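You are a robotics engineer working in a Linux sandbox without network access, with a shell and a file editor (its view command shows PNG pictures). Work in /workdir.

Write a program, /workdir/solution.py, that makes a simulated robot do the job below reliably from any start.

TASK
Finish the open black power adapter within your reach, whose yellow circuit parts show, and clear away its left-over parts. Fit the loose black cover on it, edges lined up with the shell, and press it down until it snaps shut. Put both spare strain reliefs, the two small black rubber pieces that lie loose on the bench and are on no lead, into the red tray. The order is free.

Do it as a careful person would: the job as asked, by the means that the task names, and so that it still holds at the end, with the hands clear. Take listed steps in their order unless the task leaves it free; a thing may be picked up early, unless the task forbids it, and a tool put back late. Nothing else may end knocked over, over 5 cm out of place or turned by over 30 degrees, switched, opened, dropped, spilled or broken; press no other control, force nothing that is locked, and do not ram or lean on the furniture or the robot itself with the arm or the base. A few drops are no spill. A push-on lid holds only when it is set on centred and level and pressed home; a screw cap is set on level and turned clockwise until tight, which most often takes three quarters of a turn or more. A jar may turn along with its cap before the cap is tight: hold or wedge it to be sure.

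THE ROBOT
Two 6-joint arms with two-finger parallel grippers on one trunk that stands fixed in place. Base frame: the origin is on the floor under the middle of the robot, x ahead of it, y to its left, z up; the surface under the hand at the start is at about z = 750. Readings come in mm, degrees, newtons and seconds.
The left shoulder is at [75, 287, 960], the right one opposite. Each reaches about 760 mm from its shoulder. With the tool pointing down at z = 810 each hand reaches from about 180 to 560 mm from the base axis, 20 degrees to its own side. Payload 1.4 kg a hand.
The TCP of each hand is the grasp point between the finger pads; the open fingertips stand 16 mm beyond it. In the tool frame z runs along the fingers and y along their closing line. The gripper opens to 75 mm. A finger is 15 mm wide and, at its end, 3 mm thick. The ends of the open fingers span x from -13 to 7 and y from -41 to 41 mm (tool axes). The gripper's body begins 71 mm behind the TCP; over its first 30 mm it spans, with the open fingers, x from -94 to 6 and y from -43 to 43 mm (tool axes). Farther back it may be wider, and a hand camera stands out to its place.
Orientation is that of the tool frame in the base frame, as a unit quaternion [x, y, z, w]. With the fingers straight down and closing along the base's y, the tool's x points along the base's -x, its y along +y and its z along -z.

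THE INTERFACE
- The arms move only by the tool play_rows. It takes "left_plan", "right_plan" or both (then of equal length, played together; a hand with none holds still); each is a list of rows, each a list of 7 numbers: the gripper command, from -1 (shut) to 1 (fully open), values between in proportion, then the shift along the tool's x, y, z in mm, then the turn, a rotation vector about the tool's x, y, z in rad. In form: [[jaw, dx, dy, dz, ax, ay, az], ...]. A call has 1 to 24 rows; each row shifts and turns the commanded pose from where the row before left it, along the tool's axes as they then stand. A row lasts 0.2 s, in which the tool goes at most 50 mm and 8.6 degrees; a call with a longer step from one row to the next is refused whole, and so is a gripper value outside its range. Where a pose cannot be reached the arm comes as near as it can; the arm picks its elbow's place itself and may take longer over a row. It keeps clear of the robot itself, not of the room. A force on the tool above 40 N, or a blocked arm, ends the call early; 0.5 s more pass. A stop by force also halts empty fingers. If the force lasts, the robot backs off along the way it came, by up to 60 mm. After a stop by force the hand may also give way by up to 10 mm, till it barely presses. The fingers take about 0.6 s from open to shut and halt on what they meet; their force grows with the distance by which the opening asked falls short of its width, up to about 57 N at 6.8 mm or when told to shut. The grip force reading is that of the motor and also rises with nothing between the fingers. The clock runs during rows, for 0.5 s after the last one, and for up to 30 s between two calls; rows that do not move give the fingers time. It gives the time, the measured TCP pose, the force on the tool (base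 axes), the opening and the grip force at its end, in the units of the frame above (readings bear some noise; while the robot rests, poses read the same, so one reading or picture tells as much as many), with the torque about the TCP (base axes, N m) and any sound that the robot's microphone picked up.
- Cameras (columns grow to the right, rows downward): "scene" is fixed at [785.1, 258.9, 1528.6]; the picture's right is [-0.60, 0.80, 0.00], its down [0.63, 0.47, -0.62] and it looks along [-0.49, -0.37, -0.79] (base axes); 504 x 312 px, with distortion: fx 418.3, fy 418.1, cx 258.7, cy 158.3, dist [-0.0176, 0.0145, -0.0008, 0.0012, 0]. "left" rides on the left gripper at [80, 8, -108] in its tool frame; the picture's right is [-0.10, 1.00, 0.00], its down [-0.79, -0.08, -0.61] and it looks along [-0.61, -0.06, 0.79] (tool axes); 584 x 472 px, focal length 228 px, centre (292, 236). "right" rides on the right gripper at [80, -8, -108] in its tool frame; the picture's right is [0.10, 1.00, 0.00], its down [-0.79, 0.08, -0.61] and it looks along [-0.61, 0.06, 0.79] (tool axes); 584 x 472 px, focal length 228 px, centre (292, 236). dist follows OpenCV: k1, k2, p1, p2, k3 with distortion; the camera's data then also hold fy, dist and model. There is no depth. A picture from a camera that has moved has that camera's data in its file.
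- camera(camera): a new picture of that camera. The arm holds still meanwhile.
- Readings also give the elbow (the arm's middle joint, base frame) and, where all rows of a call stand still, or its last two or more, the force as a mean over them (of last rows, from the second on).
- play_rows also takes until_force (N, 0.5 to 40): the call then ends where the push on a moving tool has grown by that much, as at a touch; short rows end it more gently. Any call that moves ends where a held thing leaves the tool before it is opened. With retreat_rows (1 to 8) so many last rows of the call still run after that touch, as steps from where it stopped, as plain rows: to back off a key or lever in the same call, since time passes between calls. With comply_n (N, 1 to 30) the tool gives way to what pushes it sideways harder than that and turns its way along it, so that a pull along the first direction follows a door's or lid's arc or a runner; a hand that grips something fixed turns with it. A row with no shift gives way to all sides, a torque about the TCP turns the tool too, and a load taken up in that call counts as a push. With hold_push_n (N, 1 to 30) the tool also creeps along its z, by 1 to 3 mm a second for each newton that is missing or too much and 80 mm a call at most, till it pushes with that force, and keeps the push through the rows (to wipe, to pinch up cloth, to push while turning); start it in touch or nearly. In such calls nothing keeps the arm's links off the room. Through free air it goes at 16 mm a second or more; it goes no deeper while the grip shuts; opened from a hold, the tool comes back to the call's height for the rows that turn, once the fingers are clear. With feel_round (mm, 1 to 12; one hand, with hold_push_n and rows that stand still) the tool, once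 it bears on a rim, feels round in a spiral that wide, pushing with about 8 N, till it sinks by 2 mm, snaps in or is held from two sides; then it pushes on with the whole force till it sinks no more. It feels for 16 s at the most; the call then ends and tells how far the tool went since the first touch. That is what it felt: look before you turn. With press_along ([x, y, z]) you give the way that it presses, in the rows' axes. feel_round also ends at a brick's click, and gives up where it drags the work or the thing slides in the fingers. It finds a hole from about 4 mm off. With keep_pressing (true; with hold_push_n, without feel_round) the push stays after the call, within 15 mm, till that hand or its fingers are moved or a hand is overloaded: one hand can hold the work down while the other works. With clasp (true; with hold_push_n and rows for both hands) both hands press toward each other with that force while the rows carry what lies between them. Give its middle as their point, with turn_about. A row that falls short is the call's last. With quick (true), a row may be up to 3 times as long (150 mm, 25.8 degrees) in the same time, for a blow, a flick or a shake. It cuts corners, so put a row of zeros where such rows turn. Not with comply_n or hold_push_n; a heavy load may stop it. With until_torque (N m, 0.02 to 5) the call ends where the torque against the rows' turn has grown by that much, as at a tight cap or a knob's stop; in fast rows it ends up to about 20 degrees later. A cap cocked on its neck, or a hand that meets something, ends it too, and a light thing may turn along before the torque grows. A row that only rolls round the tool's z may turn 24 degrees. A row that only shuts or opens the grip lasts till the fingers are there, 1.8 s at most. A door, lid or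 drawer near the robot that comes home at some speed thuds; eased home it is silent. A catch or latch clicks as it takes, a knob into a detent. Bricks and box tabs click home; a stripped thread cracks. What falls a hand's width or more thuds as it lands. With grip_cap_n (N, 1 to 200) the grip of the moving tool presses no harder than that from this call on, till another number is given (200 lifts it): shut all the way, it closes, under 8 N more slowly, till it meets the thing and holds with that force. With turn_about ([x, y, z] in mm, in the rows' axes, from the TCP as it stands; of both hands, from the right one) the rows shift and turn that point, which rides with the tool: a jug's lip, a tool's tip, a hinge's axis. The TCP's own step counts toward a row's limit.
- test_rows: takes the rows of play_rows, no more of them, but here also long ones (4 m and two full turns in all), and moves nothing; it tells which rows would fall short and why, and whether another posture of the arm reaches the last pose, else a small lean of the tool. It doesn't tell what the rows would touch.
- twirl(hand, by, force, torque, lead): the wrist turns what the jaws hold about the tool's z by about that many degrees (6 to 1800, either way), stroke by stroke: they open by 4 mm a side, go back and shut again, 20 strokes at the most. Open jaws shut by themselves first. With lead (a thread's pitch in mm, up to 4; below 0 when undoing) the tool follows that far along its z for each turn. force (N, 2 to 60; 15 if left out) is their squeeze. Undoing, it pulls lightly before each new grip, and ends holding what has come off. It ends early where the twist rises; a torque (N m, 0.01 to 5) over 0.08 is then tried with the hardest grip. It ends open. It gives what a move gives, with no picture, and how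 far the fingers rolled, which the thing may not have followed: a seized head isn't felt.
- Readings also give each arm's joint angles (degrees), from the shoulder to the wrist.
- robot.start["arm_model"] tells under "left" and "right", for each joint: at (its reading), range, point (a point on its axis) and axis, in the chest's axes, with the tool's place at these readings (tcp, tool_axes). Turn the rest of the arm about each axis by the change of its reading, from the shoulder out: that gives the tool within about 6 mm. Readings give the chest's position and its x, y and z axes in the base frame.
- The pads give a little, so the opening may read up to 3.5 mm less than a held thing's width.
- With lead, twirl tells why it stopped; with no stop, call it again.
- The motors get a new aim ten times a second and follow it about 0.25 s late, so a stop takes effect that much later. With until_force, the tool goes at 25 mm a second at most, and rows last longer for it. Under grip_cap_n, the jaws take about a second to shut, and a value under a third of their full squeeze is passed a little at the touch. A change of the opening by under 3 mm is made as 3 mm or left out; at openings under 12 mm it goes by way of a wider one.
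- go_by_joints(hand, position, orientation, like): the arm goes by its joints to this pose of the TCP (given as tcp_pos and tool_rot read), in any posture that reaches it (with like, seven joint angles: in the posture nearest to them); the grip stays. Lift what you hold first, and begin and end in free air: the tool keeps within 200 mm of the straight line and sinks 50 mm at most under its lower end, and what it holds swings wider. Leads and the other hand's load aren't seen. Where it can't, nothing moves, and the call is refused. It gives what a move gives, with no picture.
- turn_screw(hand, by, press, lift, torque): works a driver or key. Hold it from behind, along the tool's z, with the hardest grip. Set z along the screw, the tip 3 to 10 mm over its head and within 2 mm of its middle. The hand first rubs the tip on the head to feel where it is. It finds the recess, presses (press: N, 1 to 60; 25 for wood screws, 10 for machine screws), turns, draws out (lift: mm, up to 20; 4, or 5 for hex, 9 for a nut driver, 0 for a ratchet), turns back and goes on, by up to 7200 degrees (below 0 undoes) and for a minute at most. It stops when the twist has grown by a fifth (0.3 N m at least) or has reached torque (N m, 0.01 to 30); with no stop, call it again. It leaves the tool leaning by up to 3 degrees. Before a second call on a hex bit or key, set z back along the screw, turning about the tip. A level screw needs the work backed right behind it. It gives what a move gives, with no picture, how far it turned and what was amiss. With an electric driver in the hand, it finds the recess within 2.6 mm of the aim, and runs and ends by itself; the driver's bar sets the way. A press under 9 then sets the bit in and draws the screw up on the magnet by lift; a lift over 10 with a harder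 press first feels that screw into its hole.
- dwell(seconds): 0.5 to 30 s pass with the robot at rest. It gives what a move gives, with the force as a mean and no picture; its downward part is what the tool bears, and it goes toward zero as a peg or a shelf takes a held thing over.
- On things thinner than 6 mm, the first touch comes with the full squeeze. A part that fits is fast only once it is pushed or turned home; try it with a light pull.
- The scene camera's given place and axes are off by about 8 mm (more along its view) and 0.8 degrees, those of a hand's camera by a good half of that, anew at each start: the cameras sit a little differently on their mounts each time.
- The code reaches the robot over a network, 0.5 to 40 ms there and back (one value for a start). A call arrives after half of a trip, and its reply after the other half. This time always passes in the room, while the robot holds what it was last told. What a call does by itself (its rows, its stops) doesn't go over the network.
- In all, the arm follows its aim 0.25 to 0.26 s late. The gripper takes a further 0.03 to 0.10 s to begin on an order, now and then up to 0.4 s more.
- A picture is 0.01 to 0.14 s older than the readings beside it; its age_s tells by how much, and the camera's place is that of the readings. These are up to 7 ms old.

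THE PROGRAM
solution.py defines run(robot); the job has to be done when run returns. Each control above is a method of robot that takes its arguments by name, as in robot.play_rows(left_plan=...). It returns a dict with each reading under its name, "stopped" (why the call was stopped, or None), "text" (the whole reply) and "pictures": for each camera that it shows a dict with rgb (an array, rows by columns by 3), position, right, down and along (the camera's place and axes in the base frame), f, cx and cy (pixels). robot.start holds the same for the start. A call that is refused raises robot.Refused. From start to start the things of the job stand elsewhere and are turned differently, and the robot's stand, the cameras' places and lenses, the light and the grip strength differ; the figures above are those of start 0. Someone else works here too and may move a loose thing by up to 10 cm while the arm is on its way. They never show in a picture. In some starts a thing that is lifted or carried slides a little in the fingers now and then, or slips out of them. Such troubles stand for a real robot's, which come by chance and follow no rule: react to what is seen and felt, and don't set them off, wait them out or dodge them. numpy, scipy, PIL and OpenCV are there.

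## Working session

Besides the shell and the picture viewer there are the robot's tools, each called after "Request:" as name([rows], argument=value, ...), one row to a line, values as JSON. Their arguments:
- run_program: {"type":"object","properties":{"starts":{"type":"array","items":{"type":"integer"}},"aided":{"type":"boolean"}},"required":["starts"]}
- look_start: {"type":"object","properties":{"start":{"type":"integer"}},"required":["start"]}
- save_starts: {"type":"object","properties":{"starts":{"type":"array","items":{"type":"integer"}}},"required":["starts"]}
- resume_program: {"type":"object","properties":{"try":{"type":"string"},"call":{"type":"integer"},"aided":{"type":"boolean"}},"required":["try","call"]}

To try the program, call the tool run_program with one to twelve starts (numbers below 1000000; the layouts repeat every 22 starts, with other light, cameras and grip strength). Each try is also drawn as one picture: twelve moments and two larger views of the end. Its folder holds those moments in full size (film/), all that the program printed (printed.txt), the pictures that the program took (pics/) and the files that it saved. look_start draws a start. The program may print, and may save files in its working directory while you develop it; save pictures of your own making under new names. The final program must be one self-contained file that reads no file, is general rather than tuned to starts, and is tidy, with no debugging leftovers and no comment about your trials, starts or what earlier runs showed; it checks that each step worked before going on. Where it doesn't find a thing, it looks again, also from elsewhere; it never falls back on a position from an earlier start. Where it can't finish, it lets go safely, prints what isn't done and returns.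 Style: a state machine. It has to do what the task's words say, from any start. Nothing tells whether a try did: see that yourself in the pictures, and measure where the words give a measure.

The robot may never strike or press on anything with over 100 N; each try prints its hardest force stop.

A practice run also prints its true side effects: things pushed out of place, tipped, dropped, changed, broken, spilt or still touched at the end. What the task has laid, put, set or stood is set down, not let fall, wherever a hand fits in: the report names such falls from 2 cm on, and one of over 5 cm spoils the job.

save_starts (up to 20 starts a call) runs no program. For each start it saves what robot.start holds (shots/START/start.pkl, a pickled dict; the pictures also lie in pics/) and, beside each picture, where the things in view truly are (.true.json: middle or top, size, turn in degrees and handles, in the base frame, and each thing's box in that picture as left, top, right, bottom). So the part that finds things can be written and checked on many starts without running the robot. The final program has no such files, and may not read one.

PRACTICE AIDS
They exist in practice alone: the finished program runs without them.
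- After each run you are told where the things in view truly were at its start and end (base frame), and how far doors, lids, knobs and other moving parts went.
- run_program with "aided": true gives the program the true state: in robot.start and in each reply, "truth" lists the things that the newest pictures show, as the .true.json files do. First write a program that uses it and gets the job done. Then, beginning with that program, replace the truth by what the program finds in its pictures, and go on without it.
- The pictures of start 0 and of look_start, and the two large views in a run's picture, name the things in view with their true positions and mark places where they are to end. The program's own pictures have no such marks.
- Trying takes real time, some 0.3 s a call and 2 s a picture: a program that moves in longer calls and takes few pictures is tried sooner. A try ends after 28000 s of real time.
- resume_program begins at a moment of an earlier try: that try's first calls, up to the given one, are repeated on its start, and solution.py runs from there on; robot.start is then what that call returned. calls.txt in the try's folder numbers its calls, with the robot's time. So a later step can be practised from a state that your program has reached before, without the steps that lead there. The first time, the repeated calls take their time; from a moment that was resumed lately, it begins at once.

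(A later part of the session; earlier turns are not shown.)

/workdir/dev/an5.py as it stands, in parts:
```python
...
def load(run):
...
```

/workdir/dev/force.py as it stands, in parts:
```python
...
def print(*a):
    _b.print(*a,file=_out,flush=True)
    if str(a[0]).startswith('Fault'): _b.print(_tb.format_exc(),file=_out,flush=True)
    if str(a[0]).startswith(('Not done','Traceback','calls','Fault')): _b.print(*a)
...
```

Request:
run_program(starts=[370,371,372,373,374,375,376,377,378,379])

```text
start 370: the program ran to its end; ended at 356 s after 377 calls; force stops 0; side effects: none; picture: runs/109_start370/film.png
truly, at the start (base frame, mm): closed power adapter middle [489.0, 13.0, 772.0], turned -133.0 degrees; spare strain relief middle [289.0, 18.0, 754.0], turned -85.0 degrees; red reject tray middle [590.0, -153.0, 775.0], turned 49.0 degrees; spare strain relief middle [419.0, -39.0, 760.0], turned -54.0 degrees; white rag middle [220.0, -131.0, 762.0], its own corners [[306.0, -111.0, 760.0], [252.0, -137.0, 753.0], [191.0, -226.0, 758.0], [138.0, -41.0, 742.0]], 49% lying open; output lead middle [420.0, 99.0, 756.0]; strain relief middle [435.0, 41.0, 773.0], turned -133.0 degrees; coiled lead middle [471.0, 180.0, 755.0], turned 47.0 degrees; plug lead middle [496.0, 225.0, 752.0]; adapter cover middle [559.0, 78.0, 765.0], turned -135.0 degrees; barrel plug middle [547.0, 259.0, 755.0], turned -135.0 degrees; white rag middle [366.0, -364.0, 764.0], its own corners [[446.0, -328.0, 755.0], [386.0, -353.0, 751.0], [265.0, -423.0, 753.0], [365.0, -242.0, 751.0]], 40% lying open
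truly, at the end (base frame, mm): closed power adapter middle [490.0, 12.0, 772.0], turned -133.0 degrees; spare strain relief middle [546.0, -176.0, 758.0], turned -76.0 degrees; red reject tray middle [591.0, -153.0, 775.0], turned 49.0 degrees; spare strain relief middle [578.0, -163.0, 758.0], turned -75.0 degrees; white rag middle [366.0, -364.0, 764.0], its own corners [[446.0, -328.0, 755.0], [386.0, -353.0, 751.0], [265.0, -423.0, 753.0], [365.0, -242.0, 751.0]], 40% lying open; white rag middle [220.0, -131.0, 762.0], its own corners [[306.0, -111.0, 760.0], [252.0, -137.0, 753.0], [191.0, -226.0, 758.0], [138.0, -41.0, 742.0]], 49% lying open; adapter cover middle [490.0, 12.0, 784.0], turned -133.0 degrees; strain relief middle [437.0, 40.0, 773.0], turned -134.0 degrees; plug lead middle [496.0, 225.0, 752.0]; coiled lead middle [471.0, 180.0, 755.0], turned 47.0 degrees; barrel plug middle [547.0, 259.0, 755.0], turned -135.0 degrees; output lead middle [421.0, 98.0, 756.0]
truly, parts that move: desk fan vanes turns from 0 (shut) to 180 (open) degrees: -0 at the start, -0 to -0 on the way, -0 at the end; desk fan speed dial turns from 0 (shut) to 120 (open) degrees: 0 at the start, 0 to 0 on the way, 0 at the end

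start 371: the program ran to its end; ended at 425 s after 432 calls; force stops 0; side effects: none; picture: runs/109_start371/film.png
truly, at the start (base frame, mm): closed power adapter middle [489.0, 84.0, 772.0], turned -133.0 degrees; spare strain relief middle [398.0, 120.0, 754.0], turned -19.0 degrees; red reject tray middle [564.0, -72.0, 775.0], turned 44.0 degrees; spare strain relief middle [404.0, -96.0, 760.0], turned 32.0 degrees; white rag middle [220.0, -60.0, 762.0], its own corners [[306.0, -40.0, 760.0], [252.0, -66.0, 753.0], [191.0, -156.0, 758.0], [138.0, 30.0, 742.0]], 49% lying open; strain relief middle [435.0, 112.0, 773.0], turned -133.0 degrees; output wire middle [446.0, 94.0, 773.0]; output lead middle [420.0, 169.0, 756.0]; white rag middle [366.0, -293.0, 764.0], its own corners [[446.0, -257.0, 755.0], [386.0, -282.0, 751.0], [265.0, -352.0, 753.0], [365.0, -171.0, 751.0]], 40% lying open; coiled lead middle [471.0, 250.0, 755.0], turned 47.0 degrees; adapter cover middle [559.0, 148.0, 765.0], turned -135.0 degrees; plug lead middle [496.0, 296.0, 752.0]; barrel plug middle [547.0, 330.0, 755.0], turned -135.0 degrees
truly, at the end (base frame, mm): closed power adapter middle [488.0, 83.0, 772.0], turned -133.0 degrees; spare strain relief middle [531.0, -90.0, 758.0], turned -66.0 degrees; red reject tray middle [564.0, -71.0, 775.0], turned 44.0 degrees; spare strain relief middle [557.0, -84.0, 758.0], turned -63.0 degrees; white rag middle [366.0, -293.0, 764.0], its own corners [[446.0, -257.0, 755.0], [386.0, -282.0, 751.0], [265.0, -352.0, 753.0], [365.0, -171.0, 751.0]], 40% lying open; white rag middle [220.0, -60.0, 762.0], its own corners [[306.0, -40.0, 760.0], [252.0, -66.0, 753.0], [191.0, -156.0, 758.0],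 [138.0, 30.0, 742.0]], 49% lying open; plug lead middle [496.0, 296.0, 752.0]; coiled lead middle [471.0, 250.0, 755.0], turned 47.0 degrees; barrel plug middle [547.0, 330.0, 755.0], turned -135.0 degrees; output lead middle [419.0, 169.0, 757.0]; adapter cover middle [488.0, 83.0, 784.0], turned -133.0 degrees
truly, parts that move: desk fan vanes turns from 0 (shut) to 180 (open) degrees: -0 at the start, -0 to -0 on the way, -0 at the end

start 372: the program ran to its end; ended at 420 s after 431 calls; force stops 0; side effects: none; picture: runs/109_start372/film.png
truly, at the start (base frame, mm): closed power adapter middle [453.0, 49.0, 772.0], turned -133.0 degrees; spare strain relief middle [376.0, 170.0, 754.0], turned -77.0 degrees; red reject tray middle [544.0, -126.0, 775.0], turned -134.0 degrees; spare strain relief middle [396.0, 12.0, 760.0], turned -29.0 degrees; white rag middle [185.0, -96.0, 762.0], its own corners [[270.0, -76.0, 760.0], [216.0, -102.0, 753.0], [156.0, -191.0, 758.0], [103.0, -5.0, 742.0]], 49% lying open; output lead middle [384.0, 134.0, 756.0]; strain relief middle [400.0, 77.0, 773.0], turned -133.0 degrees; coiled lead middle [436.0, 215.0, 755.0], turned 47.0 degrees; plug lead middle [460.0, 261.0, 752.0]; adapter cover middle [523.0, 113.0, 765.0], turned -135.0 degrees; white rag middle [330.0, -329.0, 764.0], its own corners [[411.0, -293.0, 755.0], [351.0, -317.0, 751.0], [230.0, -387.0, 753.0], [329.0, -207.0, 751.0]], 40% lying open; barrel plug middle [512.0, 295.0, 755.0], turned -135.0 degrees
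truly, at the end (base frame, mm): closed power adapter middle [453.0, 49.0, 772.0], turned -133.0 degrees; spare strain relief middle [552.0, -123.0, 758.0], turned 109.0 degrees; red reject tray middle [544.0, -127.0, 775.0], turned -134.0 degrees; spare strain relief middle [522.0, -144.0, 758.0], turned -70.0 degrees; white rag middle [330.0, -329.0, 764.0], its own corners [[411.0, -293.0, 755.0], [351.0, -317.0, 751.0], [230.0, -387.0, 753.0], [329.0, -207.0, 751.0]], 40% lying open; white rag middle [185.0, -96.0, 762.0], its own corners [[270.0, -76.0, 760.0], [216.0, -102.0, 753.0], [156.0, -191.0, 758.0], [103.0, -5.0, 742.0]], 49% lying open; plug lead middle [460.0, 261.0, 752.0]; coiled lead middle [436.0, 215.0, 755.0], turned 47.0 degrees; adapter cover middle [453.0, 49.0, 784.0], turned -133.0 degrees; barrel plug middle [512.0, 295.0, 755.0], turned -135.0 degrees; strain relief middle [400.0, 77.0, 774.0], turned -133.0 degrees; output lead middle [384.0, 134.0, 756.0]; aluminium profile middle [672.0, -205.0, 770.0], turned -133.0 degrees
truly, parts that move: desk fan vanes turns from 0 (shut) to 180 (open) degrees: -0 at the start, -0 to -0 on the way, -0 at the end

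start 373: the program ran to its end; ended at 325 s after 349 calls; force stops 0; side effects: none; picture: runs/109_start373/film.png
truly, at the start (base frame, mm): closed power adapter middle [524.0, 49.0, 772.0], turned -133.0 degrees; spare strain relief middle [335.0, -8.0, 754.0], turned -90.0 degrees; red reject tray middle [527.0, -218.0, 775.0], turned 134.0 degrees; spare strain relief middle [410.0, -117.0, 760.0], turned 123.0 degrees; white rag middle [401.0, -329.0, 764.0], its own corners [[482.0, -293.0, 755.0], [422.0, -317.0, 751.0], [301.0, -387.0, 753.0], [400.0, -207.0, 751.0]], 40% lying open; white rag middle [256.0, -96.0, 762.0], its own corners [[341.0, -76.0, 760.0], [287.0, -102.0, 753.0], [226.0, -191.0, 758.0], [174.0, -5.0, 742.0]], 49% lying open; desk fan vanes middle [523.0, 717.0, 932.0], turned to -0.0 degrees (shut 0.0, open 180.0); desk fan middle [484.0, 684.0, 879.0], turned 130.0 degrees; strain relief middle [471.0, 77.0, 773.0], turned -133.0 degrees; plug lead middle [531.0, 261.0, 752.0]; coiled lead middle [506.0, 215.0, 755.0], turned 47.0 degrees; barrel plug middle [583.0, 295.0, 755.0], turned -135.0 degrees; output lead middle [455.0, 134.0, 756.0]; desk fan cord middle [295.0, 771.0, 727.0]
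truly, at the end (base frame, mm): closed power adapter middle [524.0, 49.0, 772.0], turned -133.0 degrees; spare strain relief middle [499.0, -216.0, 758.0], turned -80.0 degrees; red reject tray middle [527.0, -218.0, 775.0], turned 134.0 degrees; spare strain relief middle [537.0, -218.0, 758.0], turned 100.0 degrees; white rag middle [401.0, -329.0, 764.0], its own corners [[482.0, -293.0, 755.0], [422.0, -317.0, 751.0], [301.0, -387.0, 753.0], [400.0, -207.0, 751.0]], 40% lying open; white rag middle [256.0, -96.0, 762.0], its own corners [[341.0, -76.0, 760.0], [287.0, -102.0, 753.0], [226.0, -191.0, 758.0], [174.0, -5.0, 742.0]], 49% lying open; plug lead middle [531.0, 261.0, 752.0]; coiled lead middle [506.0, 215.0, 755.0], turned 47.0 degrees; adapter cover middle [524.0, 49.0, 784.0], turned -133.0 degrees; strain relief middle [471.0, 77.0, 773.0], turned -133.0 degrees
truly, parts that move: desk fan vanes turns from 0 (shut) to 180 (open) degrees: -0 at the start, -0 to -0 on the way, -0 at the end

start 374: the program ran to its end; ended at 326 s after 344 calls; force stops 0; side effects: none; picture: runs/109_start374/film.png
truly, at the start (base frame, mm): closed power adapter middle [489.0, 14.0, 772.0], turned -133.0 degrees; spare strain relief middle [321.0, 74.0, 754.0], turned -130.0 degrees; red reject tray middle [573.0, -148.0, 775.0], turned -135.0 degrees; spare strain relief middle [376.0, -85.0, 760.0], turned 163.0 degrees; white rag middle [220.0, -131.0, 762.0], its own corners [[306.0, -111.0, 760.0], [252.0, -137.0, 753.0], [191.0, -226.0, 758.0], [138.0, -41.0, 742.0]], 49% lying open; output lead middle [420.0, 99.0, 756.0]; strain relief middle [435.0, 41.0, 773.0], turned -133.0 degrees; white rag middle [366.0, -364.0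, 764.0], its own corners [[446.0, -328.0, 755.0], [387.0, -353.0, 751.0], [265.0, -423.0, 753.0], [365.0, -242.0, 751.0]], 40% lying open; coiled lead middle [471.0, 180.0, 755.0], turned 47.0 degrees; plug lead middle [496.0, 226.0, 752.0]; adapter cover middle [559.0, 78.0, 765.0], turned -135.0 degrees; barrel plug middle [547.0, 260.0, 755.0], turned -135.0 degrees
truly, at the end (base frame, mm): closed power adapter middle [488.0, 14.0, 772.0], turned -133.0 degrees; spare strain relief middle [538.0, -171.0, 758.0], turned 104.0 degrees; red reject tray middle [573.0, -149.0, 775.0], turned -135.0 degrees; spare strain relief middle [565.0, -163.0, 758.0], turned 105.0 degrees; white rag middle [366.0, -364.0, 764.0], its own corners [[446.0, -328.0, 755.0], [387.0, -353.0, 751.0], [265.0, -423.0, 753.0], [365.0, -242.0, 751.0]], 40% lying open; white rag middle [220.0, -131.0, 762.0], its own corners [[306.0, -111.0, 760.0], [252.0, -137.0, 753.0], [191.0, -226.0, 758.0], [138.0, -41.0, 742.0]], 49% lying open; desk fan middle [449.0, 649.0, 879.0], turned 130.0 degrees; adapter cover middle [489.0, 14.0, 785.0], turned -133.0 degrees; strain relief middle [435.0, 42.0, 773.0], turned -133.0 degrees; plug lead middle [496.0, 226.0, 752.0]; coiled lead middle [471.0, 180.0, 755.0], turned 47.0 degrees; barrel plug middle [547.0, 260.0, 755.0], turned -135.0 degrees
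truly, parts that move: desk fan vanes turns from 0 (shut) to 180 (open) degrees: -0 at the start, -0 to -0 on the way, -0 at the end

start 375: the program ran to its end; ended at 363 s after 396 calls; force stops 0; side effects: none; picture: runs/109_start375/film.png
truly, at the start (base frame, mm): closed power adapter middle [524.0, -22.0, 772.0], turned -133.0 degrees; spare strain relief middle [417.0, -7.0, 754.0], turned -98.0 degrees; red reject tray middle [634.0, -153.0, 775.0], turned 42.0 degrees; spare strain relief middle [453.0, -84.0, 760.0], turned 22.0 degrees; white rag middle [256.0, -166.0, 762.0], its own corners [[341.0, -146.0, 760.0], [287.0, -172.0, 753.0], [226.0, -262.0, 758.0], [174.0, -76.0, 742.0]], 49% lying open; output lead middle [455.0, 63.0, 756.0]; strain relief middle [471.0, 6.0, 773.0], turned -133.0 degrees; white rag middle [401.0, -399.0, 764.0], its own corners [[482.0, -363.0, 755.0], [422.0, -388.0, 751.0], [301.0, -458.0, 753.0], [400.0, -278.0, 751.0]], 40% lying open; coiled lead middle [506.0, 144.0, 755.0], turned 47.0 degrees; plug lead middle [531.0, 190.0, 752.0]; adapter cover middle [594.0, 42.0, 765.0], turned -135.0 degrees; barrel plug middle [583.0, 224.0, 755.0], turned -135.0 degrees
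truly, at the end (base frame, mm): closed power adapter middle [525.0, -23.0, 772.0], turned -133.0 degrees; spare strain relief middle [619.0, -170.0, 758.0], turned -80.0 degrees; red reject tray middle [634.0, -153.0, 775.0], turned 42.0 degrees; spare strain relief middle [643.0, -200.0, 758.0], turned -83.0 degrees; white rag middle [256.0, -166.0, 762.0], its own corners [[341.0, -146.0, 760.0], [287.0, -172.0, 753.0], [226.0, -262.0, 758.0], [174.0, -76.0, 742.0]], 49% lying open; white rag middle [401.0, -399.0, 764.0], its own corners [[482.0, -363.0, 755.0], [422.0, -388.0, 751.0], [301.0, -458.0, 753.0], [400.0, -278.0, 751.0]], 40% lying open; strain relief middle [472.0, 5.0, 773.0], turned -133.0 degrees; adapter cover middle [525.0, -23.0, 784.0], turned -133.0 degrees; output lead middle [456.0, 63.0, 756.0]
truly, parts that move: desk fan speed dial turns from 0 (shut) to 120 (open) degrees: 0 at the start, 0 to 0 on the way, 0 at the end; desk fan vanes turns from 0 (shut) to 180 (open) degrees: -0 at the start, -0 to -0 on the way, -0 at the end

start 376: the program ran to its end; ended at 319 s after 333 calls; force stops 0; side effects: none; picture: runs/109_start376/film.png
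truly, at the start (base frame, mm): closed power adapter middle [489.0, 14.0, 772.0], turned -133.0 degrees; spare strain relief middle [350.0, 16.0, 754.0], turned -160.0 degrees; red reject tray middle [666.0, -82.0, 775.0], turned -133.0 degrees; spare strain relief middle [465.0, -124.0, 760.0], turned -41.0 degrees; white rag middle [220.0, -131.0, 762.0], its own corners [[306.0, -111.0, 760.0], [252.0, -137.0, 753.0], [191.0, -226.0, 758.0], [138.0, -41.0, 742.0]], 49% lying open; strain relief middle [435.0, 41.0, 773.0], turned -133.0 degrees; desk fan vanes middle [488.0, 681.0, 932.0], turned to -0.0 degrees (shut 0.0, open 180.0); white rag middle [366.0, -364.0, 764.0], its own corners [[446.0, -328.0, 755.0], [387.0, -353.0, 751.0], [265.0, -423.0, 753.0], [365.0, -242.0, 751.0]], 40% lying open; desk fan middle [449.0, 649.0, 879.0], turned 130.0 degrees; output lead middle [420.0, 99.0, 756.0]; desk fan cord middle [260.0, 735.0, 727.0]; adapter cover middle [559.0, 78.0, 765.0], turned -135.0 degrees; plug lead middle [496.0, 226.0, 752.0]; barrel plug middle [547.0, 260.0, 755.0], turned -135.0 degrees; coiled lead middle [471.0, 180.0, 755.0], turned 47.0 degrees
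truly, at the end (base frame, mm): closed power adapter middle [489.0, 12.0, 772.0], turned -133.0 degrees; spare strain relief middle [658.0, -94.0, 758.0], turned 111.0 degrees; red reject tray middle [671.0, -80.0, 775.0], turned -132.0 degrees; spare strain relief middle [689.0, -125.0, 758.0], turned -72.0 degrees; white rag middle [366.0, -364.0, 764.0], its own corners [[446.0, -328.0, 755.0], [387.0, -353.0, 751.0], [265.0, -423.0, 753.0], [365.0, -242.0, 751.0]], 40% lying open; white rag middle [220.0, -131.0, 762.0], its own corners [[306.0, -111.0, 760.0], [252.0, -137.0, 753.0], [191.0, -226.0, 758.0], [138.0, -41.0, 742.0]], 49% lying open; adapter cover middle [490.0, 12.0, 785.0], turned -133.0 degrees; strain relief middle [436.0, 40.0, 773.0], turned -134.0 degrees; plug lead middle [496.0, 226.0, 752.0]; coiled lead middle [471.0, 180.0, 755.0], turned 47.0 degrees; output lead middle [420.0, 98.0, 756.0]; barrel plug middle [547.0, 260.0, 755.0], turned -135.0 degrees
truly, parts that move: desk fan vanes turns from 0 (shut) to 180 (open) degrees: -0 at the start, -0 to -0 on the way, -0 at the end; desk fan speed dial turns from 0 (shut) to 120 (open) degrees: 0 at the start, 0 to 0 on the way, 0 at the end

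start 377: the program ran to its end; ended at 303 s after 322 calls; force stops 0; side effects: none; picture: runs/109_start377/film.png
truly, at the start (base frame, mm): closed power adapter middle [489.0, 14.0, 772.0], turned -133.0 degrees; spare strain relief middle [322.0, -55.0, 754.0], turned -36.0 degrees; red reject tray middle [559.0, -168.0, 775.0], turned -123.0 degrees; spare strain relief middle [404.0, -131.0, 760.0], turned -50.0 degrees; white rag middle [220.0, -131.0, 762.0], its own corners [[306.0, -111.0, 760.0], [252.0, -137.0, 753.0], [191.0, -226.0, 758.0], [138.0, -41.0, 742.0]], 49% lying open; white rag middle [366.0, -364.0, 764.0], its own corners [[446.0, -328.0, 755.0], [387.0, -353.0, 751.0], [265.0, -423.0, 753.0], [365.0, -242.0, 751.0]], 40% lying open; strain relief middle [435.0, 41.0, 773.0], turned -133.0 degrees; desk fan vanes middle [488.0, 681.0, 932.0], turned to -0.0 degrees (shut 0.0, open 180.0); desk fan middle [449.0, 649.0, 879.0], turned 130.0 degrees; output lead middle [420.0, 99.0, 756.0]; plug lead middle [496.0, 226.0, 752.0]; barrel plug middle [547.0, 260.0, 755.0], turned -135.0 degrees; coiled lead middle [471.0, 180.0, 755.0], turned 47.0 degrees; desk fan cord middle [260.0, 735.0, 727.0]; adapter cover middle [559.0, 78.0, 765.0], turned -135.0 degrees
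truly, at the end (base frame, mm): closed power adapter middle [489.0, 13.0, 772.0], turned -133.0 degrees; spare strain relief middle [561.0, -168.0, 758.0], turned -76.0 degrees; red reject tray middle [559.0, -168.0, 775.0], turned -123.0 degrees; spare strain relief middle [543.0, -198.0, 758.0], turned -77.0 degrees; white rag middle [366.0, -364.0, 764.0], its own corners [[446.0, -328.0, 755.0], [387.0, -353.0, 751.0], [265.0, -423.0, 753.0], [365.0, -242.0, 751.0]], 40% lying open; white rag middle [220.0, -131.0, 762.0], its own corners [[306.0, -111.0, 760.0], [252.0, -137.0, 753.0], [191.0, -226.0, 758.0], [138.0, -41.0, 742.0]], 49% lying open; adapter cover middle [489.0, 13.0, 784.0], turned -133.0 degrees; strain relief middle [436.0, 41.0, 773.0], turned -133.0 degrees; plug lead middle [496.0, 226.0, 752.0]; coiled lead middle [471.0, 180.0, 755.0], turned 47.0 degrees; barrel plug middle [547.0, 260.0, 755.0], turned -135.0 degrees; output lead middle [420.0, 99.0, 756.0]
truly, parts that move: desk fan vanes turns from 0 (shut) to 180 (open) degrees: -0 at the start, -0 to -0 on the way, -0 at the end; desk fan speed dial turns from 0 (shut) to 120 (open) degrees: 0 at the start, 0 to 0 on the way, 0 at the end

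start 378: the program ran to its end; ended at 489 s after 522 calls; force stops 0; side effects: none; picture: runs/109_start378/film.png
truly, at the start (base frame, mm): closed power adapter middle [453.0, 49.0, 772.0], turned -133.0 degrees; spare strain relief middle [330.0, 165.0, 754.0], turned 59.0 degrees; red reject tray middle [560.0, -93.0, 775.0], turned -128.0 degrees; spare strain relief middle [371.0, 11.0, 760.0], turned -83.0 degrees; white rag middle [185.0, -96.0, 762.0], its own corners [[270.0, -76.0, 760.0], [216.0, -102.0, 753.0], [155.0, -191.0, 758.0], [103.0, -5.0, 742.0]], 49% lying open; strain relief middle [400.0, 77.0, 773.0], turned -133.0 degrees; output lead middle [384.0, 134.0, 756.0]; coiled lead middle [436.0, 215.0, 755.0], turned 47.0 degrees; plug lead middle [460.0, 261.0, 752.0]; adapter cover middle [523.0, 113.0, 765.0], turned -135.0 degrees; white rag middle [330.0, -329.0, 764.0], its own corners [[411.0, -293.0, 755.0], [351.0, -317.0, 751.0], [230.0, -387.0, 753.0], [329.0, -207.0, 751.0]], 40% lying open; barrel plug middle [512.0, 295.0, 755.0], turned -135.0 degrees
truly, at the end (base frame, mm): closed power adapter middle [453.0, 49.0, 772.0], turned -133.0 degrees; spare strain relief middle [522.0, -119.0, 758.0], turned -69.0 degrees; red reject tray middle [562.0, -92.0, 775.0], turned -128.0 degrees; spare strain relief middle [553.0, -111.0, 758.0], turned -70.0 degrees; white rag middle [330.0, -329.0, 764.0], its own corners [[411.0, -293.0, 755.0], [351.0, -317.0, 751.0], [230.0, -387.0, 753.0], [329.0, -207.0, 751.0]], 40% lying open; white rag middle [185.0, -96.0, 762.0], its own corners [[270.0, -76.0, 760.0], [216.0, -102.0, 753.0], [155.0, -191.0, 758.0], [103.0, -5.0, 742.0]], 49% lying open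; plug lead middle [460.0, 261.0, 752.0]; coiled lead middle [436.0, 215.0, 755.0], turned 47.0 degrees; adapter cover middle [453.0, 49.0, 784.0], turned -133.0 degrees; barrel plug middle [512.0, 295.0, 755.0], turned -135.0 degrees; strain relief middle [400.0, 77.0, 773.0], turned -133.0 degrees; output lead middle [384.0, 134.0, 756.0]; aluminium profile middle [672.0, -205.0, 770.0], turned -133.0 degrees
truly, parts that move: desk fan vanes turns from 0 (shut) to 180 (open) degrees: -0 at the start, -0 to -0 on the way, -0 at the end; desk fan speed dial turns from 0 (shut) to 120 (open) degrees: 0 at the start, 0 to 0 on the way, 0 at the end

start 379: the program ran to its end; ended at 342 s after 356 calls; force stops 0; side effects: none; picture: runs/109_start379/film.png
truly, at the start (base frame, mm): closed power adapter middle [489.0, 14.0, 772.0], turned -133.0 degrees; spare strain relief middle [335.0, 89.0, 754.0], turned 6.0 degrees; red reject tray middle [539.0, -195.0, 775.0], turned -143.0 degrees; spare strain relief middle [477.0, -96.0, 760.0], turned -51.0 degrees; white rag middle [220.0, -131.0, 762.0], its own corners [[306.0, -111.0, 760.0], [252.0, -137.0, 753.0], [191.0, -226.0, 758.0], [138.0, -41.0, 742.0]], 49% lying open; output lead middle [420.0, 99.0, 756.0]; strain relief middle [435.0, 41.0, 773.0], turned -133.0 degrees; coiled lead middle [471.0, 180.0, 755.0], turned 47.0 degrees; plug lead middle [496.0, 226.0, 752.0]; white rag middle [366.0, -364.0, 764.0], its own corners [[446.0, -328.0, 755.0], [387.0, -353.0, 751.0], [265.0, -423.0, 753.0], [365.0, -242.0, 751.0]], 40% lying open; adapter cover middle [559.0, 78.0, 765.0], turned -135.0 degrees; barrel plug middle [547.0, 260.0, 755.0], turned -135.0 degrees
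truly, at the end (base frame, mm): closed power adapter middle [488.0, 13.0, 772.0], turned -133.0 degrees; spare strain relief middle [506.0, -221.0, 758.0], turned -79.0 degrees; red reject tray middle [540.0, -198.0, 775.0], turned -142.0 degrees; spare strain relief middle [542.0, -197.0, 758.0], turned -76.0 degrees; white rag middle [366.0, -364.0, 764.0], its own corners [[446.0, -328.0, 755.0], [387.0, -353.0, 751.0], [265.0, -423.0, 753.0], [365.0, -242.0, 751.0]], 40% lying open; white rag middle [220.0, -131.0, 762.0], its own corners [[306.0, -111.0, 760.0], [252.0, -137.0, 753.0], [191.0, -226.0, 758.0], [138.0, -41.0, 742.0]], 49% lying open; adapter cover middle [488.0, 13.0, 784.0], turned -133.0 degrees; strain relief middle [435.0, 41.0, 773.0], turned -133.0 degrees; plug lead middle [496.0, 226.0, 752.0]; coiled lead middle [471.0, 180.0, 755.0], turned 47.0 degrees; barrel plug middle [547.0, 260.0, 755.0], turned -135.0 degrees; output lead middle [419.0, 99.0, 756.0]
truly, parts that move: desk fan speed dial turns from 0 (shut) to 120 (open) degrees: 0 at the start, 0 to 0 on the way, 0 at the end; desk fan vanes turns from 0 (shut) to 180 (open) degrees: -0 at the start, -0 to -0 on the way, -0 at the end
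```

```bash
cd /workdir/runs; for s in 370 371 372 373 374 375 376 377 378 379; do echo "== $s printed: [$(cat 109_start$s/printed.txt | tr '\n' '|')] sounds: $(grep -i -o 'snap\|pop\|thud\|click' 109_start$s/calls.txt | tr '\n' ' ')"; done; ls 109_start374 109_start374/film; tail -3 109_start374/calls.txt; grep -i "snap" -r 109_start374 --include=*.txt --include=*.json | head
```

```text
== 370 printed: [] sounds: 
== 371 printed: [] sounds: 
== 372 printed: [] sounds: 
== 373 printed: [] sounds: 
== 374 printed: [] sounds: 
== 375 printed: [] sounds: 
== 376 printed: [] sounds: 
== 377 printed: [] sounds: 
== 378 printed: [] sounds: 
== 379 printed: [] sounds: 
109_start374:
calls.txt
film
film.png
pics
printed.txt
solution.py

109_start374/film:
00_0s.png
01_25s.png
02_41s.png
03_63s.png
04_85s.png
05_101s.png
06_127s.png
07_149s.png
08_180s.png
09_225s.png
10_265s.png
11_326s.png
342 322.1 s camera
343 324.2 s play_rows
344 326.1 s play_rows
```

View /workdir/runs/109_start374/film.png

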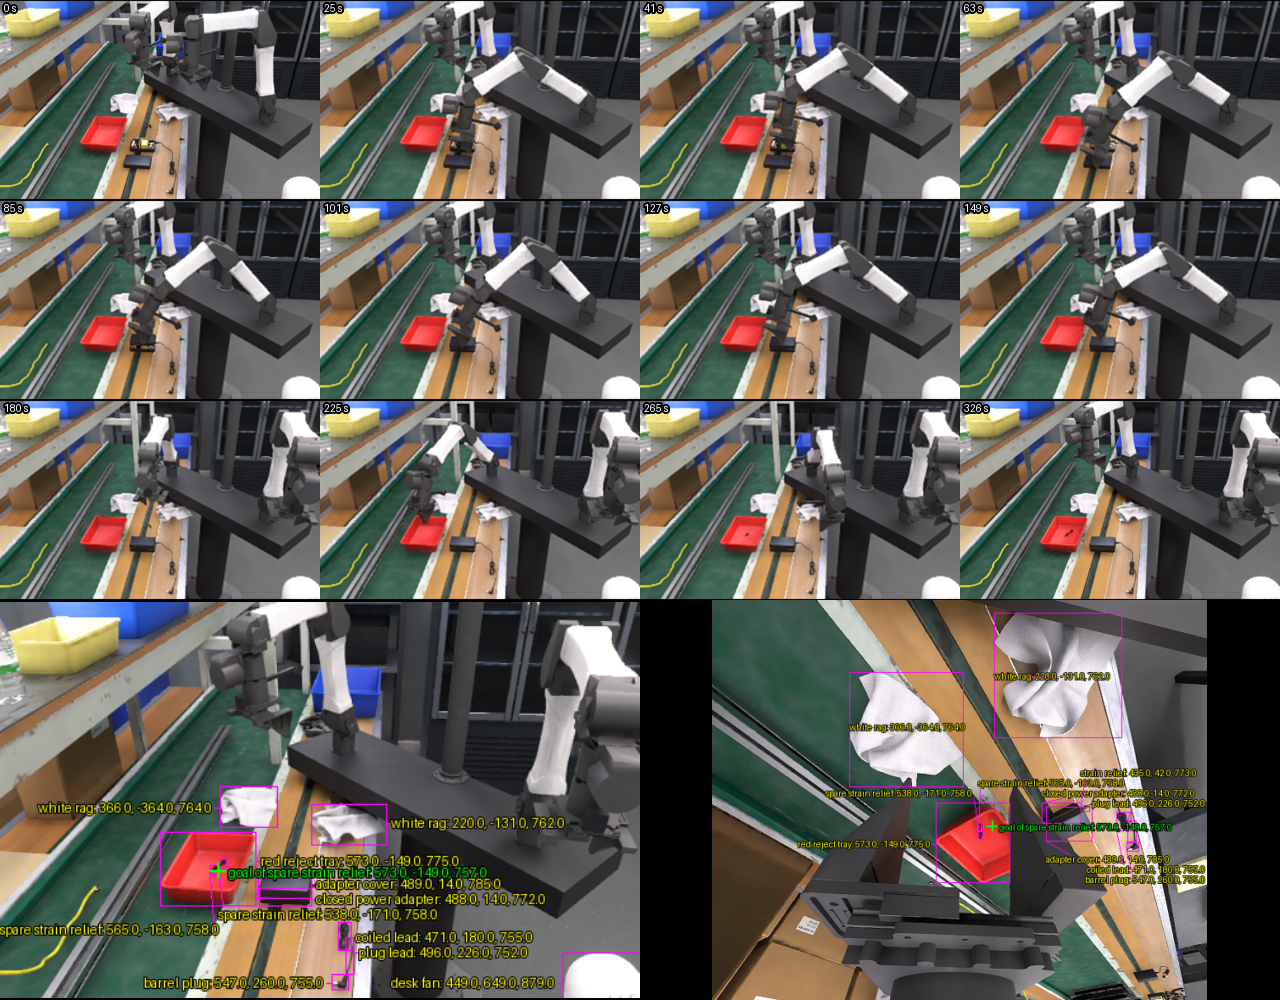

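```bash
cd /workdir/runs; for d in 10[3-8]_start*; do [ -f $d/trace.txt ] && grep -A2 "heard: snap" $d/trace.txt | grep "on shell" | tail -1 | sed 's/.*truth//' | sed "s/^/$d /"; done | cut -c1-110; grep -h -i "pop" 10[3-8]_start*/trace.txt | head -3
```

```text
104_start340  [ 0.   0.  18.5] yaw 0 tilt 0 | adapter [489.0, 13.0] -133 0
104_start341  [-0.   0.  18.5] yaw 0 tilt 0 | adapter [488.0, 84.0] -133 0
104_start343  [-0.   0.  18.5] yaw 0 tilt 0 | adapter [565.0, 5.0] -133 0
104_start344  [-0.   0.  18.5] yaw 0 tilt 0 | adapter [490.0, -58.0] -133 0
104_start345  [-0.   0.  18.5] yaw 0 tilt 0 | adapter [524.0, 49.0] -133 0
104_start346  [-0.   0.  18.5] yaw 0 tilt 0 | adapter [454.0, 49.0] -133 0
104_start347  [-0.   0.  18.5] yaw 0 tilt 0 | adapter [525.0, 49.0] -133 0
104_start348  [-0.   0.  18.5] yaw 0 tilt 0 | adapter [488.0, 13.0] -133 0
105_start339  [ 0.   0.  18.5] yaw 0 tilt 0 | adapter [561.0, 13.0] -134 0
105_start349  [-0.   0.  18.5] yaw 0 tilt 0 | adapter [488.0, 85.0] -133 0
105_start350  [ 0.   0.  18.5] yaw 0 tilt 0 | adapter [453.0, 49.0] -133 0
105_start351  [-0.   0.  18.5] yaw 0 tilt 0 | adapter [523.0, 48.0] -133 0
105_start352  [-0.   0.  18.5] yaw 0 tilt 0 | adapter [490.0, 11.0] -133 0
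105_start353  [ 0.   0.  18.5] yaw 0 tilt 0 | adapter [526.0, -23.0] -133 0
105_start354  [-0.   0.  18.5] yaw 0 tilt 0 | adapter [491.0, 12.0] -133 0
105_start355  [ 0.   0.  18.5] yaw 0 tilt 0 | adapter [488.0, 14.0] -133 0
106_start356  [ 0.7  0.7 19.5] yaw 0 tilt 0 | adapter [453.0, 46.0] -133 0
106_start357  [ 0.7 -0.7 18.5] yaw 0 tilt 0 | adapter [488.0, 14.0] -133 0
106_start358  [-0.   0.  18.5] yaw 0 tilt 0 | adapter [490.0, 86.0] -133 0
106_start359  [-0.   0.  18.5] yaw 0 tilt 0 | adapter [490.0, -59.0] -133 0
106_start360  [ 0.   0.  18.5] yaw 0 tilt 0 | adapter [452.0, 49.0] -133 0
106_start361  [-0.   0.  18.5] yaw 0 tilt 0 | adapter [562.0, 12.0] -133 0
106_start362  [ 0.   0.  18.5] yaw 0 tilt 0 | adapter [490.0, 12.0] -134 0
106_start363  [-0.   0.  18.5] yaw 0 tilt 0 | adapter [489.0, 84.0] -133 0
106_start365  [-0.   0.  18.5] yaw 0 tilt 0 | adapter [562.0, 11.0] -134 0
108_start364  [ 0.   0.  18.5] yaw 0 tilt 0 | adapter [455.0, 46.0] -133 0
108_start366  [ 0.   0.  18.5] yaw 0 tilt 0 | adapter [488.0, -58.0] -135 0
108_start368  [ 0.   0.  18.5] yaw 0 tilt 0 | adapter [453.0, 49.0] -133 0
   #230 play_rows: heard: pop
   #516 play_rows: heard: pop
```

```bash
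cd /workdir; sed -n 1,180p src/a_base.py
```

```text
"""Close the open power adapter and put both spare strain reliefs into the red tray.

All geometry is reckoned in the bench frame: x runs across the bench, away from
the robot, from the middle of the groove; y runs along the bench, from straight
ahead of the robot; z is the height over the floor. Lengths are in mm and angles in degrees.

The arms' readings are some way off the truth, so every picture is first placed
by the bench's long edges, and the fingertips in it tell where the hand is.
"""
from collections import Counter
from contextlib import suppress

import cv2
import numpy as np
from numpy.linalg import inv, norm
from scipy.spatial.transform import Rotation


# ---------------------------------------------------------------- geometry

def frame(rotation, position):
    pose = np.eye(4)
    pose[:3, :3] = rotation
    pose[:3, 3] = position
    return pose


def turn(rotvec):
    return Rotation.from_rotvec(rotvec, degrees=True).as_matrix()


def flat(x, y, z, yaw):
    """A level pose."""
    return frame(turn([0, 0, yaw]), [x, y, z])


def apply(pose, points):
    return np.asarray(points, float) @ pose[:3, :3].T + pose[:3, 3]


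def nudged(pose, step):
    """The pose shifted by step[:3] and turned about its origin by step[3:]."""
    return frame(turn(step[3:]) @ pose[:3, :3], pose[:3, 3] + step[:3])


def raised(pose, height):
    return frame(pose[:3, :3], pose[:3, 3] + [0, 0, height])


def backed(pose, distance):
    """A tool pose drawn back along the fingers."""
    return frame(pose[:3, :3], pose[:3, 3] - distance * pose[:3, 2])


def between(a, b):
    """The step that nudges pose a into pose b."""
    rotation = Rotation.from_matrix(b[:3, :3] @ a[:3, :3].T)
    return np.r_[b[:3, 3] - a[:3, 3], rotation.as_rotvec(degrees=True)]


def any_near(poses, pose, reach):
    return any(norm(other[:2, 3] - pose[:2, 3]) < reach for other in poses)


def yaw_of(pose):
    return np.degrees(np.arctan2(pose[1, 0], pose[0, 0]))


def angles_of(pose):
    """Yaw, pitch and roll."""
    return Rotation.from_matrix(pose[:3, :3]).as_euler("ZYX", degrees=True)


def tilt_of(pose):
    return np.degrees(np.arccos(min(abs(pose[2, 2]), 1.0)))


def wrapped(angle, period=360):
    return (angle + period / 2) % period - period / 2


def pointing(yaw, lean=0.0, roll=0.0):
    """Tool axes: fingers down, the camera looking toward yaw, the tips leant that way."""
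    return turn([0, 0, yaw]) @ turn([roll, 0, 0]) @ turn([0, -lean, 0]) @ np.diag([-1.0, 1, -1])


def rounded_box(length, width, radius, rings):
    """Points of a box with round corners; rings are (height, inset) pairs."""
    points = []
    for height, inset in rings:
        for quarter, (sx, sy) in enumerate(((1, 1), (-1, 1), (-1, -1), (1, -1))):
            angle = np.linspace(0, np.pi / 2, 7) + quarter * np.pi / 2
            points.append(np.c_[sx * (length / 2 - radius) + (radius - inset) * np.cos(angle),
                                sy * (width / 2 - radius) + (radius - inset) * np.sin(angle),
                                np.full(7, height)])
    return np.vstack(points)


def box(xs, ys, zs):
    return np.array([(x, y, z) for x in xs for y in ys for z in zs], float)


# ------------------------------------------------------------ known shapes

BENCH_Z, BOARD_Z, GROOVE_Z = 750.0, 756.0, 749.0
BENCH_EDGE, TRIM_EDGE, BOARDS_NEAR, GROOVE_HALF, BOARDS_FAR = -200.0, -170.5, -66.0, 13.2, 74.2
# The long edges of the wood: x, z and the side on which the wood lies.
BENCH_LINES = np.array([(TRIM_EDGE, BENCH_Z - 0.6, 1), (BOARDS_NEAR, BOARD_Z - 0.6, 1),
                        (-GROOVE_HALF, BOARD_Z, -1), (GROOVE_HALF, BOARD_Z, 1),
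                        (BOARDS_FAR, BOARD_Z, -1)])

BOARD_COLOUR = np.array([190.0, 143, 82])

CASE_LENGTH, CASE_WIDTH = 104.0, 58.0
COVER_HEIGHT, SHELL_HEIGHT, PARTS_HEIGHT = 19.0, 17.0, 33.0
LEANING = 12.0          # a cover that is rolled by more than this has slid off the shell to one side
SHUT_HEIGHT = 18.3      # of the cover's edge over the shell's foot
COVER = rounded_box(CASE_LENGTH, CASE_WIDTH, 6.0, [(0, 0), (15.3, 0), (17.2, 0.5), (18.6, 1.9), (19.1, 3.8)])
SHELL = rounded_box(CASE_LENGTH, CASE_WIDTH, 6.2, [(0, 2.4), (0.3, 1.2), (1.2, 0.3), (2.4, 0), (SHELL_HEIGHT, 0)])
CLOSED_ADAPTER = np.vstack([SHELL, COVER + [0, 0, SHUT_HEIGHT + 1]])
OPEN_ADAPTER = rounded_box(CASE_LENGTH, CASE_WIDTH, 6, [(0, 0), (PARTS_HEIGHT, 0)])

TRANSFORMER, LEAD_EXIT, NEAR_RIM = (-8.0, 2.0), -17.0, -51.05      # in the shell, whose x points away from the lead
PARTS = box((-46, 48), (-25, 25), (SHELL_HEIGHT, PARTS_HEIGHT))
LEAD = box((-74, -48), (LEAD_EXIT - 6.5, LEAD_EXIT + 4.5), (12, 22))

TRAY_RIM_Z, TRAY_FLOOR_Z = 800.0, 752.5
TRAY = rounded_box(208, 158, 14, [(0, 16), (47, 8), (47, 0), (50, 0)])
TRAY_FLOOR = np.array([88.0, 63])      # half its length and width

# A strain relief about its middle, lying on its side; x points to its thin end.
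RELIEF = np.array([(x, radius * np.cos(angle), radius * np.sin(angle) - 0.1 * x)
                   for x, radius in ((-10.3, 5.0), (-5.5, 5.0), (10.3, 2.3))
                   for angle in np.radians(range(0, 360, 20))])
RELIEF_HEIGHT = 4.0

FULL_OPENING, TIP_Z = 75.0, 16.0


def tip_at(place, lean, aside=0.0):
    """The tool pose whose fingers lean along a place's x, their lowest corners level with it and to either side."""
    return place @ frame(pointing(0, lean), [0, aside, 0]) @ flat(-6, 0, -TIP_Z, 0)


def fingertip(opening, side):
    """The last 14 mm of a finger, in the tool frame."""
    return np.vstack([box((6, -4.6 - 0.8 * back), side * (opening / 2 + np.array([0, 2.6 + 0.18 * back])),
                          [TIP_Z - back]) for back in (0, 14)])


def hand_parts(opening):
    """Convex parts that together enclose the hand, in the tool frame."""
    parts = [box((8, -94), (-opening / 2 - 30, opening / 2 + 30), (-66, -140)),
             box((8, -94), (-50, 50), (-68, -140))]
    for side in (1, -1):
        root = box((6, -75), side * (opening / 2 + np.array([0, 28])), [-66])
        parts.append(np.vstack([fingertip(opening, side), root]))
    return parts


def hand_points(opening):
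    """Points on the fingers, on their way shut, on the hand's body and on its camera, in the tool frame."""
    points = [box((8, -45, -94), (-45, 0, 45), [-68]), box((60, 80, 105), (-25, 0, 25), [-92])]
    for back in (0, 3, 6, 12, 20, 30, 45, 62):
        halves = np.linspace(2, opening / 2 + 2.6 + 0.25 * back, 5)
        points.append(box(np.linspace(6, -4.6 - 0.8 * back, 5), np.r_[halves, -halves], [TIP_Z - back]))
    return np.vstack(points)


def surface_height(x):
    x = np.asarray(x, float)
    height = np.where((x > BOARDS_NEAR) & (x < BOARDS_FAR), BOARD_Z, BENCH_Z)
    return np.where(abs(x) < GROOVE_HALF, GROOVE_Z, height)


def ground_under(case):
    """The height at which a case lies on the bench."""
    return surface_height(case[0, 3] + np.linspace(-30, 30, 7)).max()
```

```bash
cd /workdir/runs; cut -c1-170 106_start356/trace.txt | grep -n -A14 "== seat_cover" | tail -22; python3 - <<'E'
import pickle,numpy as np
for run in ('106_start356','106_start357','106_start358'):
    L=pickle.load(open(f'/workdir/runs/{run}/log.pkl','rb'))
    k=[i for i,(n,a,r) in enumerate(L) if 'snap' in str(r.get('heard'))]
    print(run,k,[L[i][2]['heard'] for i in k])
    for i in range(k[0]-6,k[0]+5):
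        r=L[i][2]; T={t['name']:t for t in r.get('truth',[])}
        print(' ',i,L[i][0],r.get('left_tcp_pos'),r.get('left_ft_force'),r.get('heard'),T.get('adapter cover',{}).get('centre'),T.get('closed power adapter',{}).get('centre'))
    seen=[]
    for i in range(k[0],len(L)):
        T={t['name']:t for t in L[i][2].get('truth',[])}
        c=T.get('adapter cover')
        if c:
            s=str({a:b for a,b in c.items() if a not in('box','name')})
            if s not in seen: seen.append(s); print('   ',i,s[:300])
E
```

```text
22:== seat_cover #83
23-  #96 below True rel [ 0.2 -0.1 27.2  0.1 -0.4 -0.2] shell (-16.2 38.8 752.4 y1.7)
24-== check_cover #98
25-  #99 on shell [ 1.9  1.4 19.7  0.2 -3.6  0.6] truth [ 0.   0.  20.5] yaw -1 tilt 3 | adapter [453.0, 49.0] -133 0
26-== square_cover #99
27-  grip 57.7
28-  #122 on shell [ 1.6  1.6 19.7 -0.2 -3.4  0.9] truth [-0.   0.  20.5] yaw 0 tilt 3 | adapter [452.0, 48.0] -133 0
29-== slide_cover #122
30-== check_cover #157
31-  #158 on shell [ 0.   0.  18.4 -1.1  0.2  0. ] truth [ 0.   0.  19.5] yaw 0 tilt 1 | adapter [459.0, 42.0] -133 0
32-== square_cover #158
33-  grip 57.7
34-  #188 on shell [ 0.   0.  17.8  0.8 -0.3  0. ] truth [-0.   0.  19.5] yaw 0 tilt 0 | adapter [453.0, 46.0] -133 0
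35-== press_cover #188
36-  feel True tip z 792.3
106_start356 [215] ['snap']
  209 play_rows [458.7, 33.0, 813.3] [-5.5, 3.9, 4.0] None [454.0, 46.0, 785.0] [453.0, 46.0, 772.0]
  210 play_rows [459.0, 33.1, 813.5] [-0.1, 0.1, 3.3] None [454.0, 46.0, 785.0] [453.0, 46.0, 772.0]
  211 play_rows [459.5, 34.0, 813.3] [-0.2, -0.1, 4.4] None [454.0, 46.0, 785.0] [453.0, 46.0, 772.0]
  212 play_rows [458.8, 32.9, 813.1] [-5.0, 3.2, 4.2] None [454.0, 46.0, 785.0] [453.0, 46.0, 772.0]
  213 play_rows [459.2, 33.3, 813.1] [-2.5, 1.4, 5.9] None [454.0, 46.0, 785.0] [453.0, 46.0, 772.0]
  214 play_rows [458.7, 33.5, 815.0] [-2.1, 0.9, -0.2] None [454.0, 46.0, 785.0] [453.0, 46.0, 772.0]
  215 play_rows [458.2, 34.1, 812.3] [-0.8, 0.3, 9.0] snap [454.0, 46.0, 785.0] [453.0, 46.0, 772.0]
  216 play_rows [458.5, 33.6, 814.6] [0.2, -0.1, -0.1] None [454.0, 46.0, 785.0] [453.0, 46.0, 772.0]
  217 play_rows [457.6, 33.3, 849.2] [4.8, -3.4, -0.9] None [454.0, 46.0, 785.0] [453.0, 46.0, 772.0]
  218 play_rows [456.2, 33.9, 849.3] [-0.6, 1.7, -1.6] None [454.0, 46.0, 785.0] [453.0, 46.0, 772.0]
  219 camera None None None [454.0, 46.0, 785.0] [453.0, 46.0, 772.0]
    215 {'centre': [454.0, 46.0, 785.0], 'size': [58.0, 104.0, 19.0], 'yaw': -133.0, 'tilt': 0, 'foot_top_z': [775.0, 794.0]}
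106_start357 [185] ['snap']
  179 play_rows [491.6, 0.0, 818.3] [1.7, -0.7, 3.0] None [489.0, 13.0, 785.0] [488.0, 14.0, 772.0]
  180 play_rows [491.6, 0.1, 818.1] [-3.7, 1.6, 3.7] None [489.0, 13.0, 785.0] [488.0, 14.0, 772.0]
  181 play_rows [491.5, -0.3, 817.9] [2.6, -2.0, 5.1] None [489.0, 13.0, 785.0] [488.0, 14.0, 772.0]
  182 play_rows [491.3, -0.7, 818.6] [-4.9, 3.9, 0.6] None [489.0, 13.0, 785.0] [488.0, 14.0, 772.0]
  183 play_rows [490.4, -0.8, 816.3] [1.0, -0.3, 9.2] None [489.0, 13.0, 785.0] [488.0, 14.0, 772.0]
  184 play_rows [489.6, -1.0, 812.8] [-1.1, 0.6, 18.8] None [489.0, 13.0, 784.0] [488.0, 14.0, 772.0]
  185 play_rows [487.8, -1.6, 810.9] [-3.2, 3.2, 21.1] snap [488.0, 14.0, 784.0] [488.0, 14.0, 772.0]
  186 play_rows [491.3, -0.0, 818.6] [-0.3, 0.4, -0.4] None [488.0, 13.0, 784.0] [488.0, 14.0, 772.0]
  187 play_rows [490.8, -0.2, 852.3] [2.4, -1.2, -4.2] None [488.0, 13.0, 784.0] [488.0, 14.0, 772.0]
  188 play_rows [491.0, 0.2, 853.8] [0.8, -0.2, -1.6] None [488.0, 13.0, 784.0] [488.0, 14.0, 772.0]
  189 camera None None None [488.0, 13.0, 784.0] [488.0, 14.0, 772.0]
    185 {'centre': [488.0, 14.0, 784.0], 'size': [58.0, 104.0, 19.0], 'yaw': -133.0, 'tilt': 0, 'foot_top_z': [774.0, 793.0]}
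    186 {'centre': [488.0, 13.0, 784.0], 'size': [58.0, 104.0, 19.0], 'yaw': -133.0, 'tilt': 0, 'foot_top_z': [774.0, 793.0]}
106_start358 [182] ['snap']
  176 play_rows [497.8, 74.9, 813.4] [1.2, 0.8, 4.8] None [490.0, 86.0, 785.0] [490.0, 86.0, 772.0]
  177 play_rows [497.9, 75.1, 813.5] [1.4, -0.7, 4.3] None [490.0, 86.0, 785.0] [490.0, 86.0, 772.0]
  178 play_rows [497.6, 74.4, 813.4] [3.4, -2.2, 6.8] None [490.0, 86.0, 785.0] [490.0, 86.0, 772.0]
  179 play_rows [498.0, 75.3, 814.1] [-3.4, 1.7, 1.3] None [490.0, 86.0, 785.0] [490.0, 86.0, 772.0]
  180 play_rows [497.1, 74.9, 811.8] [-4.7, 2.4, 8.7] None [490.0, 86.0, 785.0] [490.0, 86.0, 772.0]
  181 play_rows [496.1, 73.6, 809.3] [-2.5, 1.8, 18.2] None [490.0, 85.0, 784.0] [490.0, 86.0, 772.0]
  182 play_rows [495.4, 73.7, 807.6] [-1.0, 0.5, 22.8] snap [490.0, 86.0, 784.0] [490.0, 86.0, 772.0]
  183 play_rows [497.3, 75.1, 813.1] [-1.9, 0.7, -0.5] None [490.0, 86.0, 784.0] [490.0, 86.0, 772.0]
  184 play_rows [495.5, 74.9, 846.0] [0.9, -0.3, -2.5] None [490.0, 86.0, 784.0] [490.0, 86.0, 772.0]
  185 play_rows [495.5, 75.4, 850.0] [-1.4, 1.0, -2.0] None [490.0, 86.0, 784.0] [490.0, 86.0, 772.0]
  186 camera None None None [490.0, 86.0, 784.0] [490.0, 86.0, 772.0]
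    182 {'centre': [490.0, 86.0, 784.0], 'size': [58.0, 104.0, 19.0], 'yaw': -133.0, 'tilt': 0, 'foot_top_z': [774.0, 793.0]}
```

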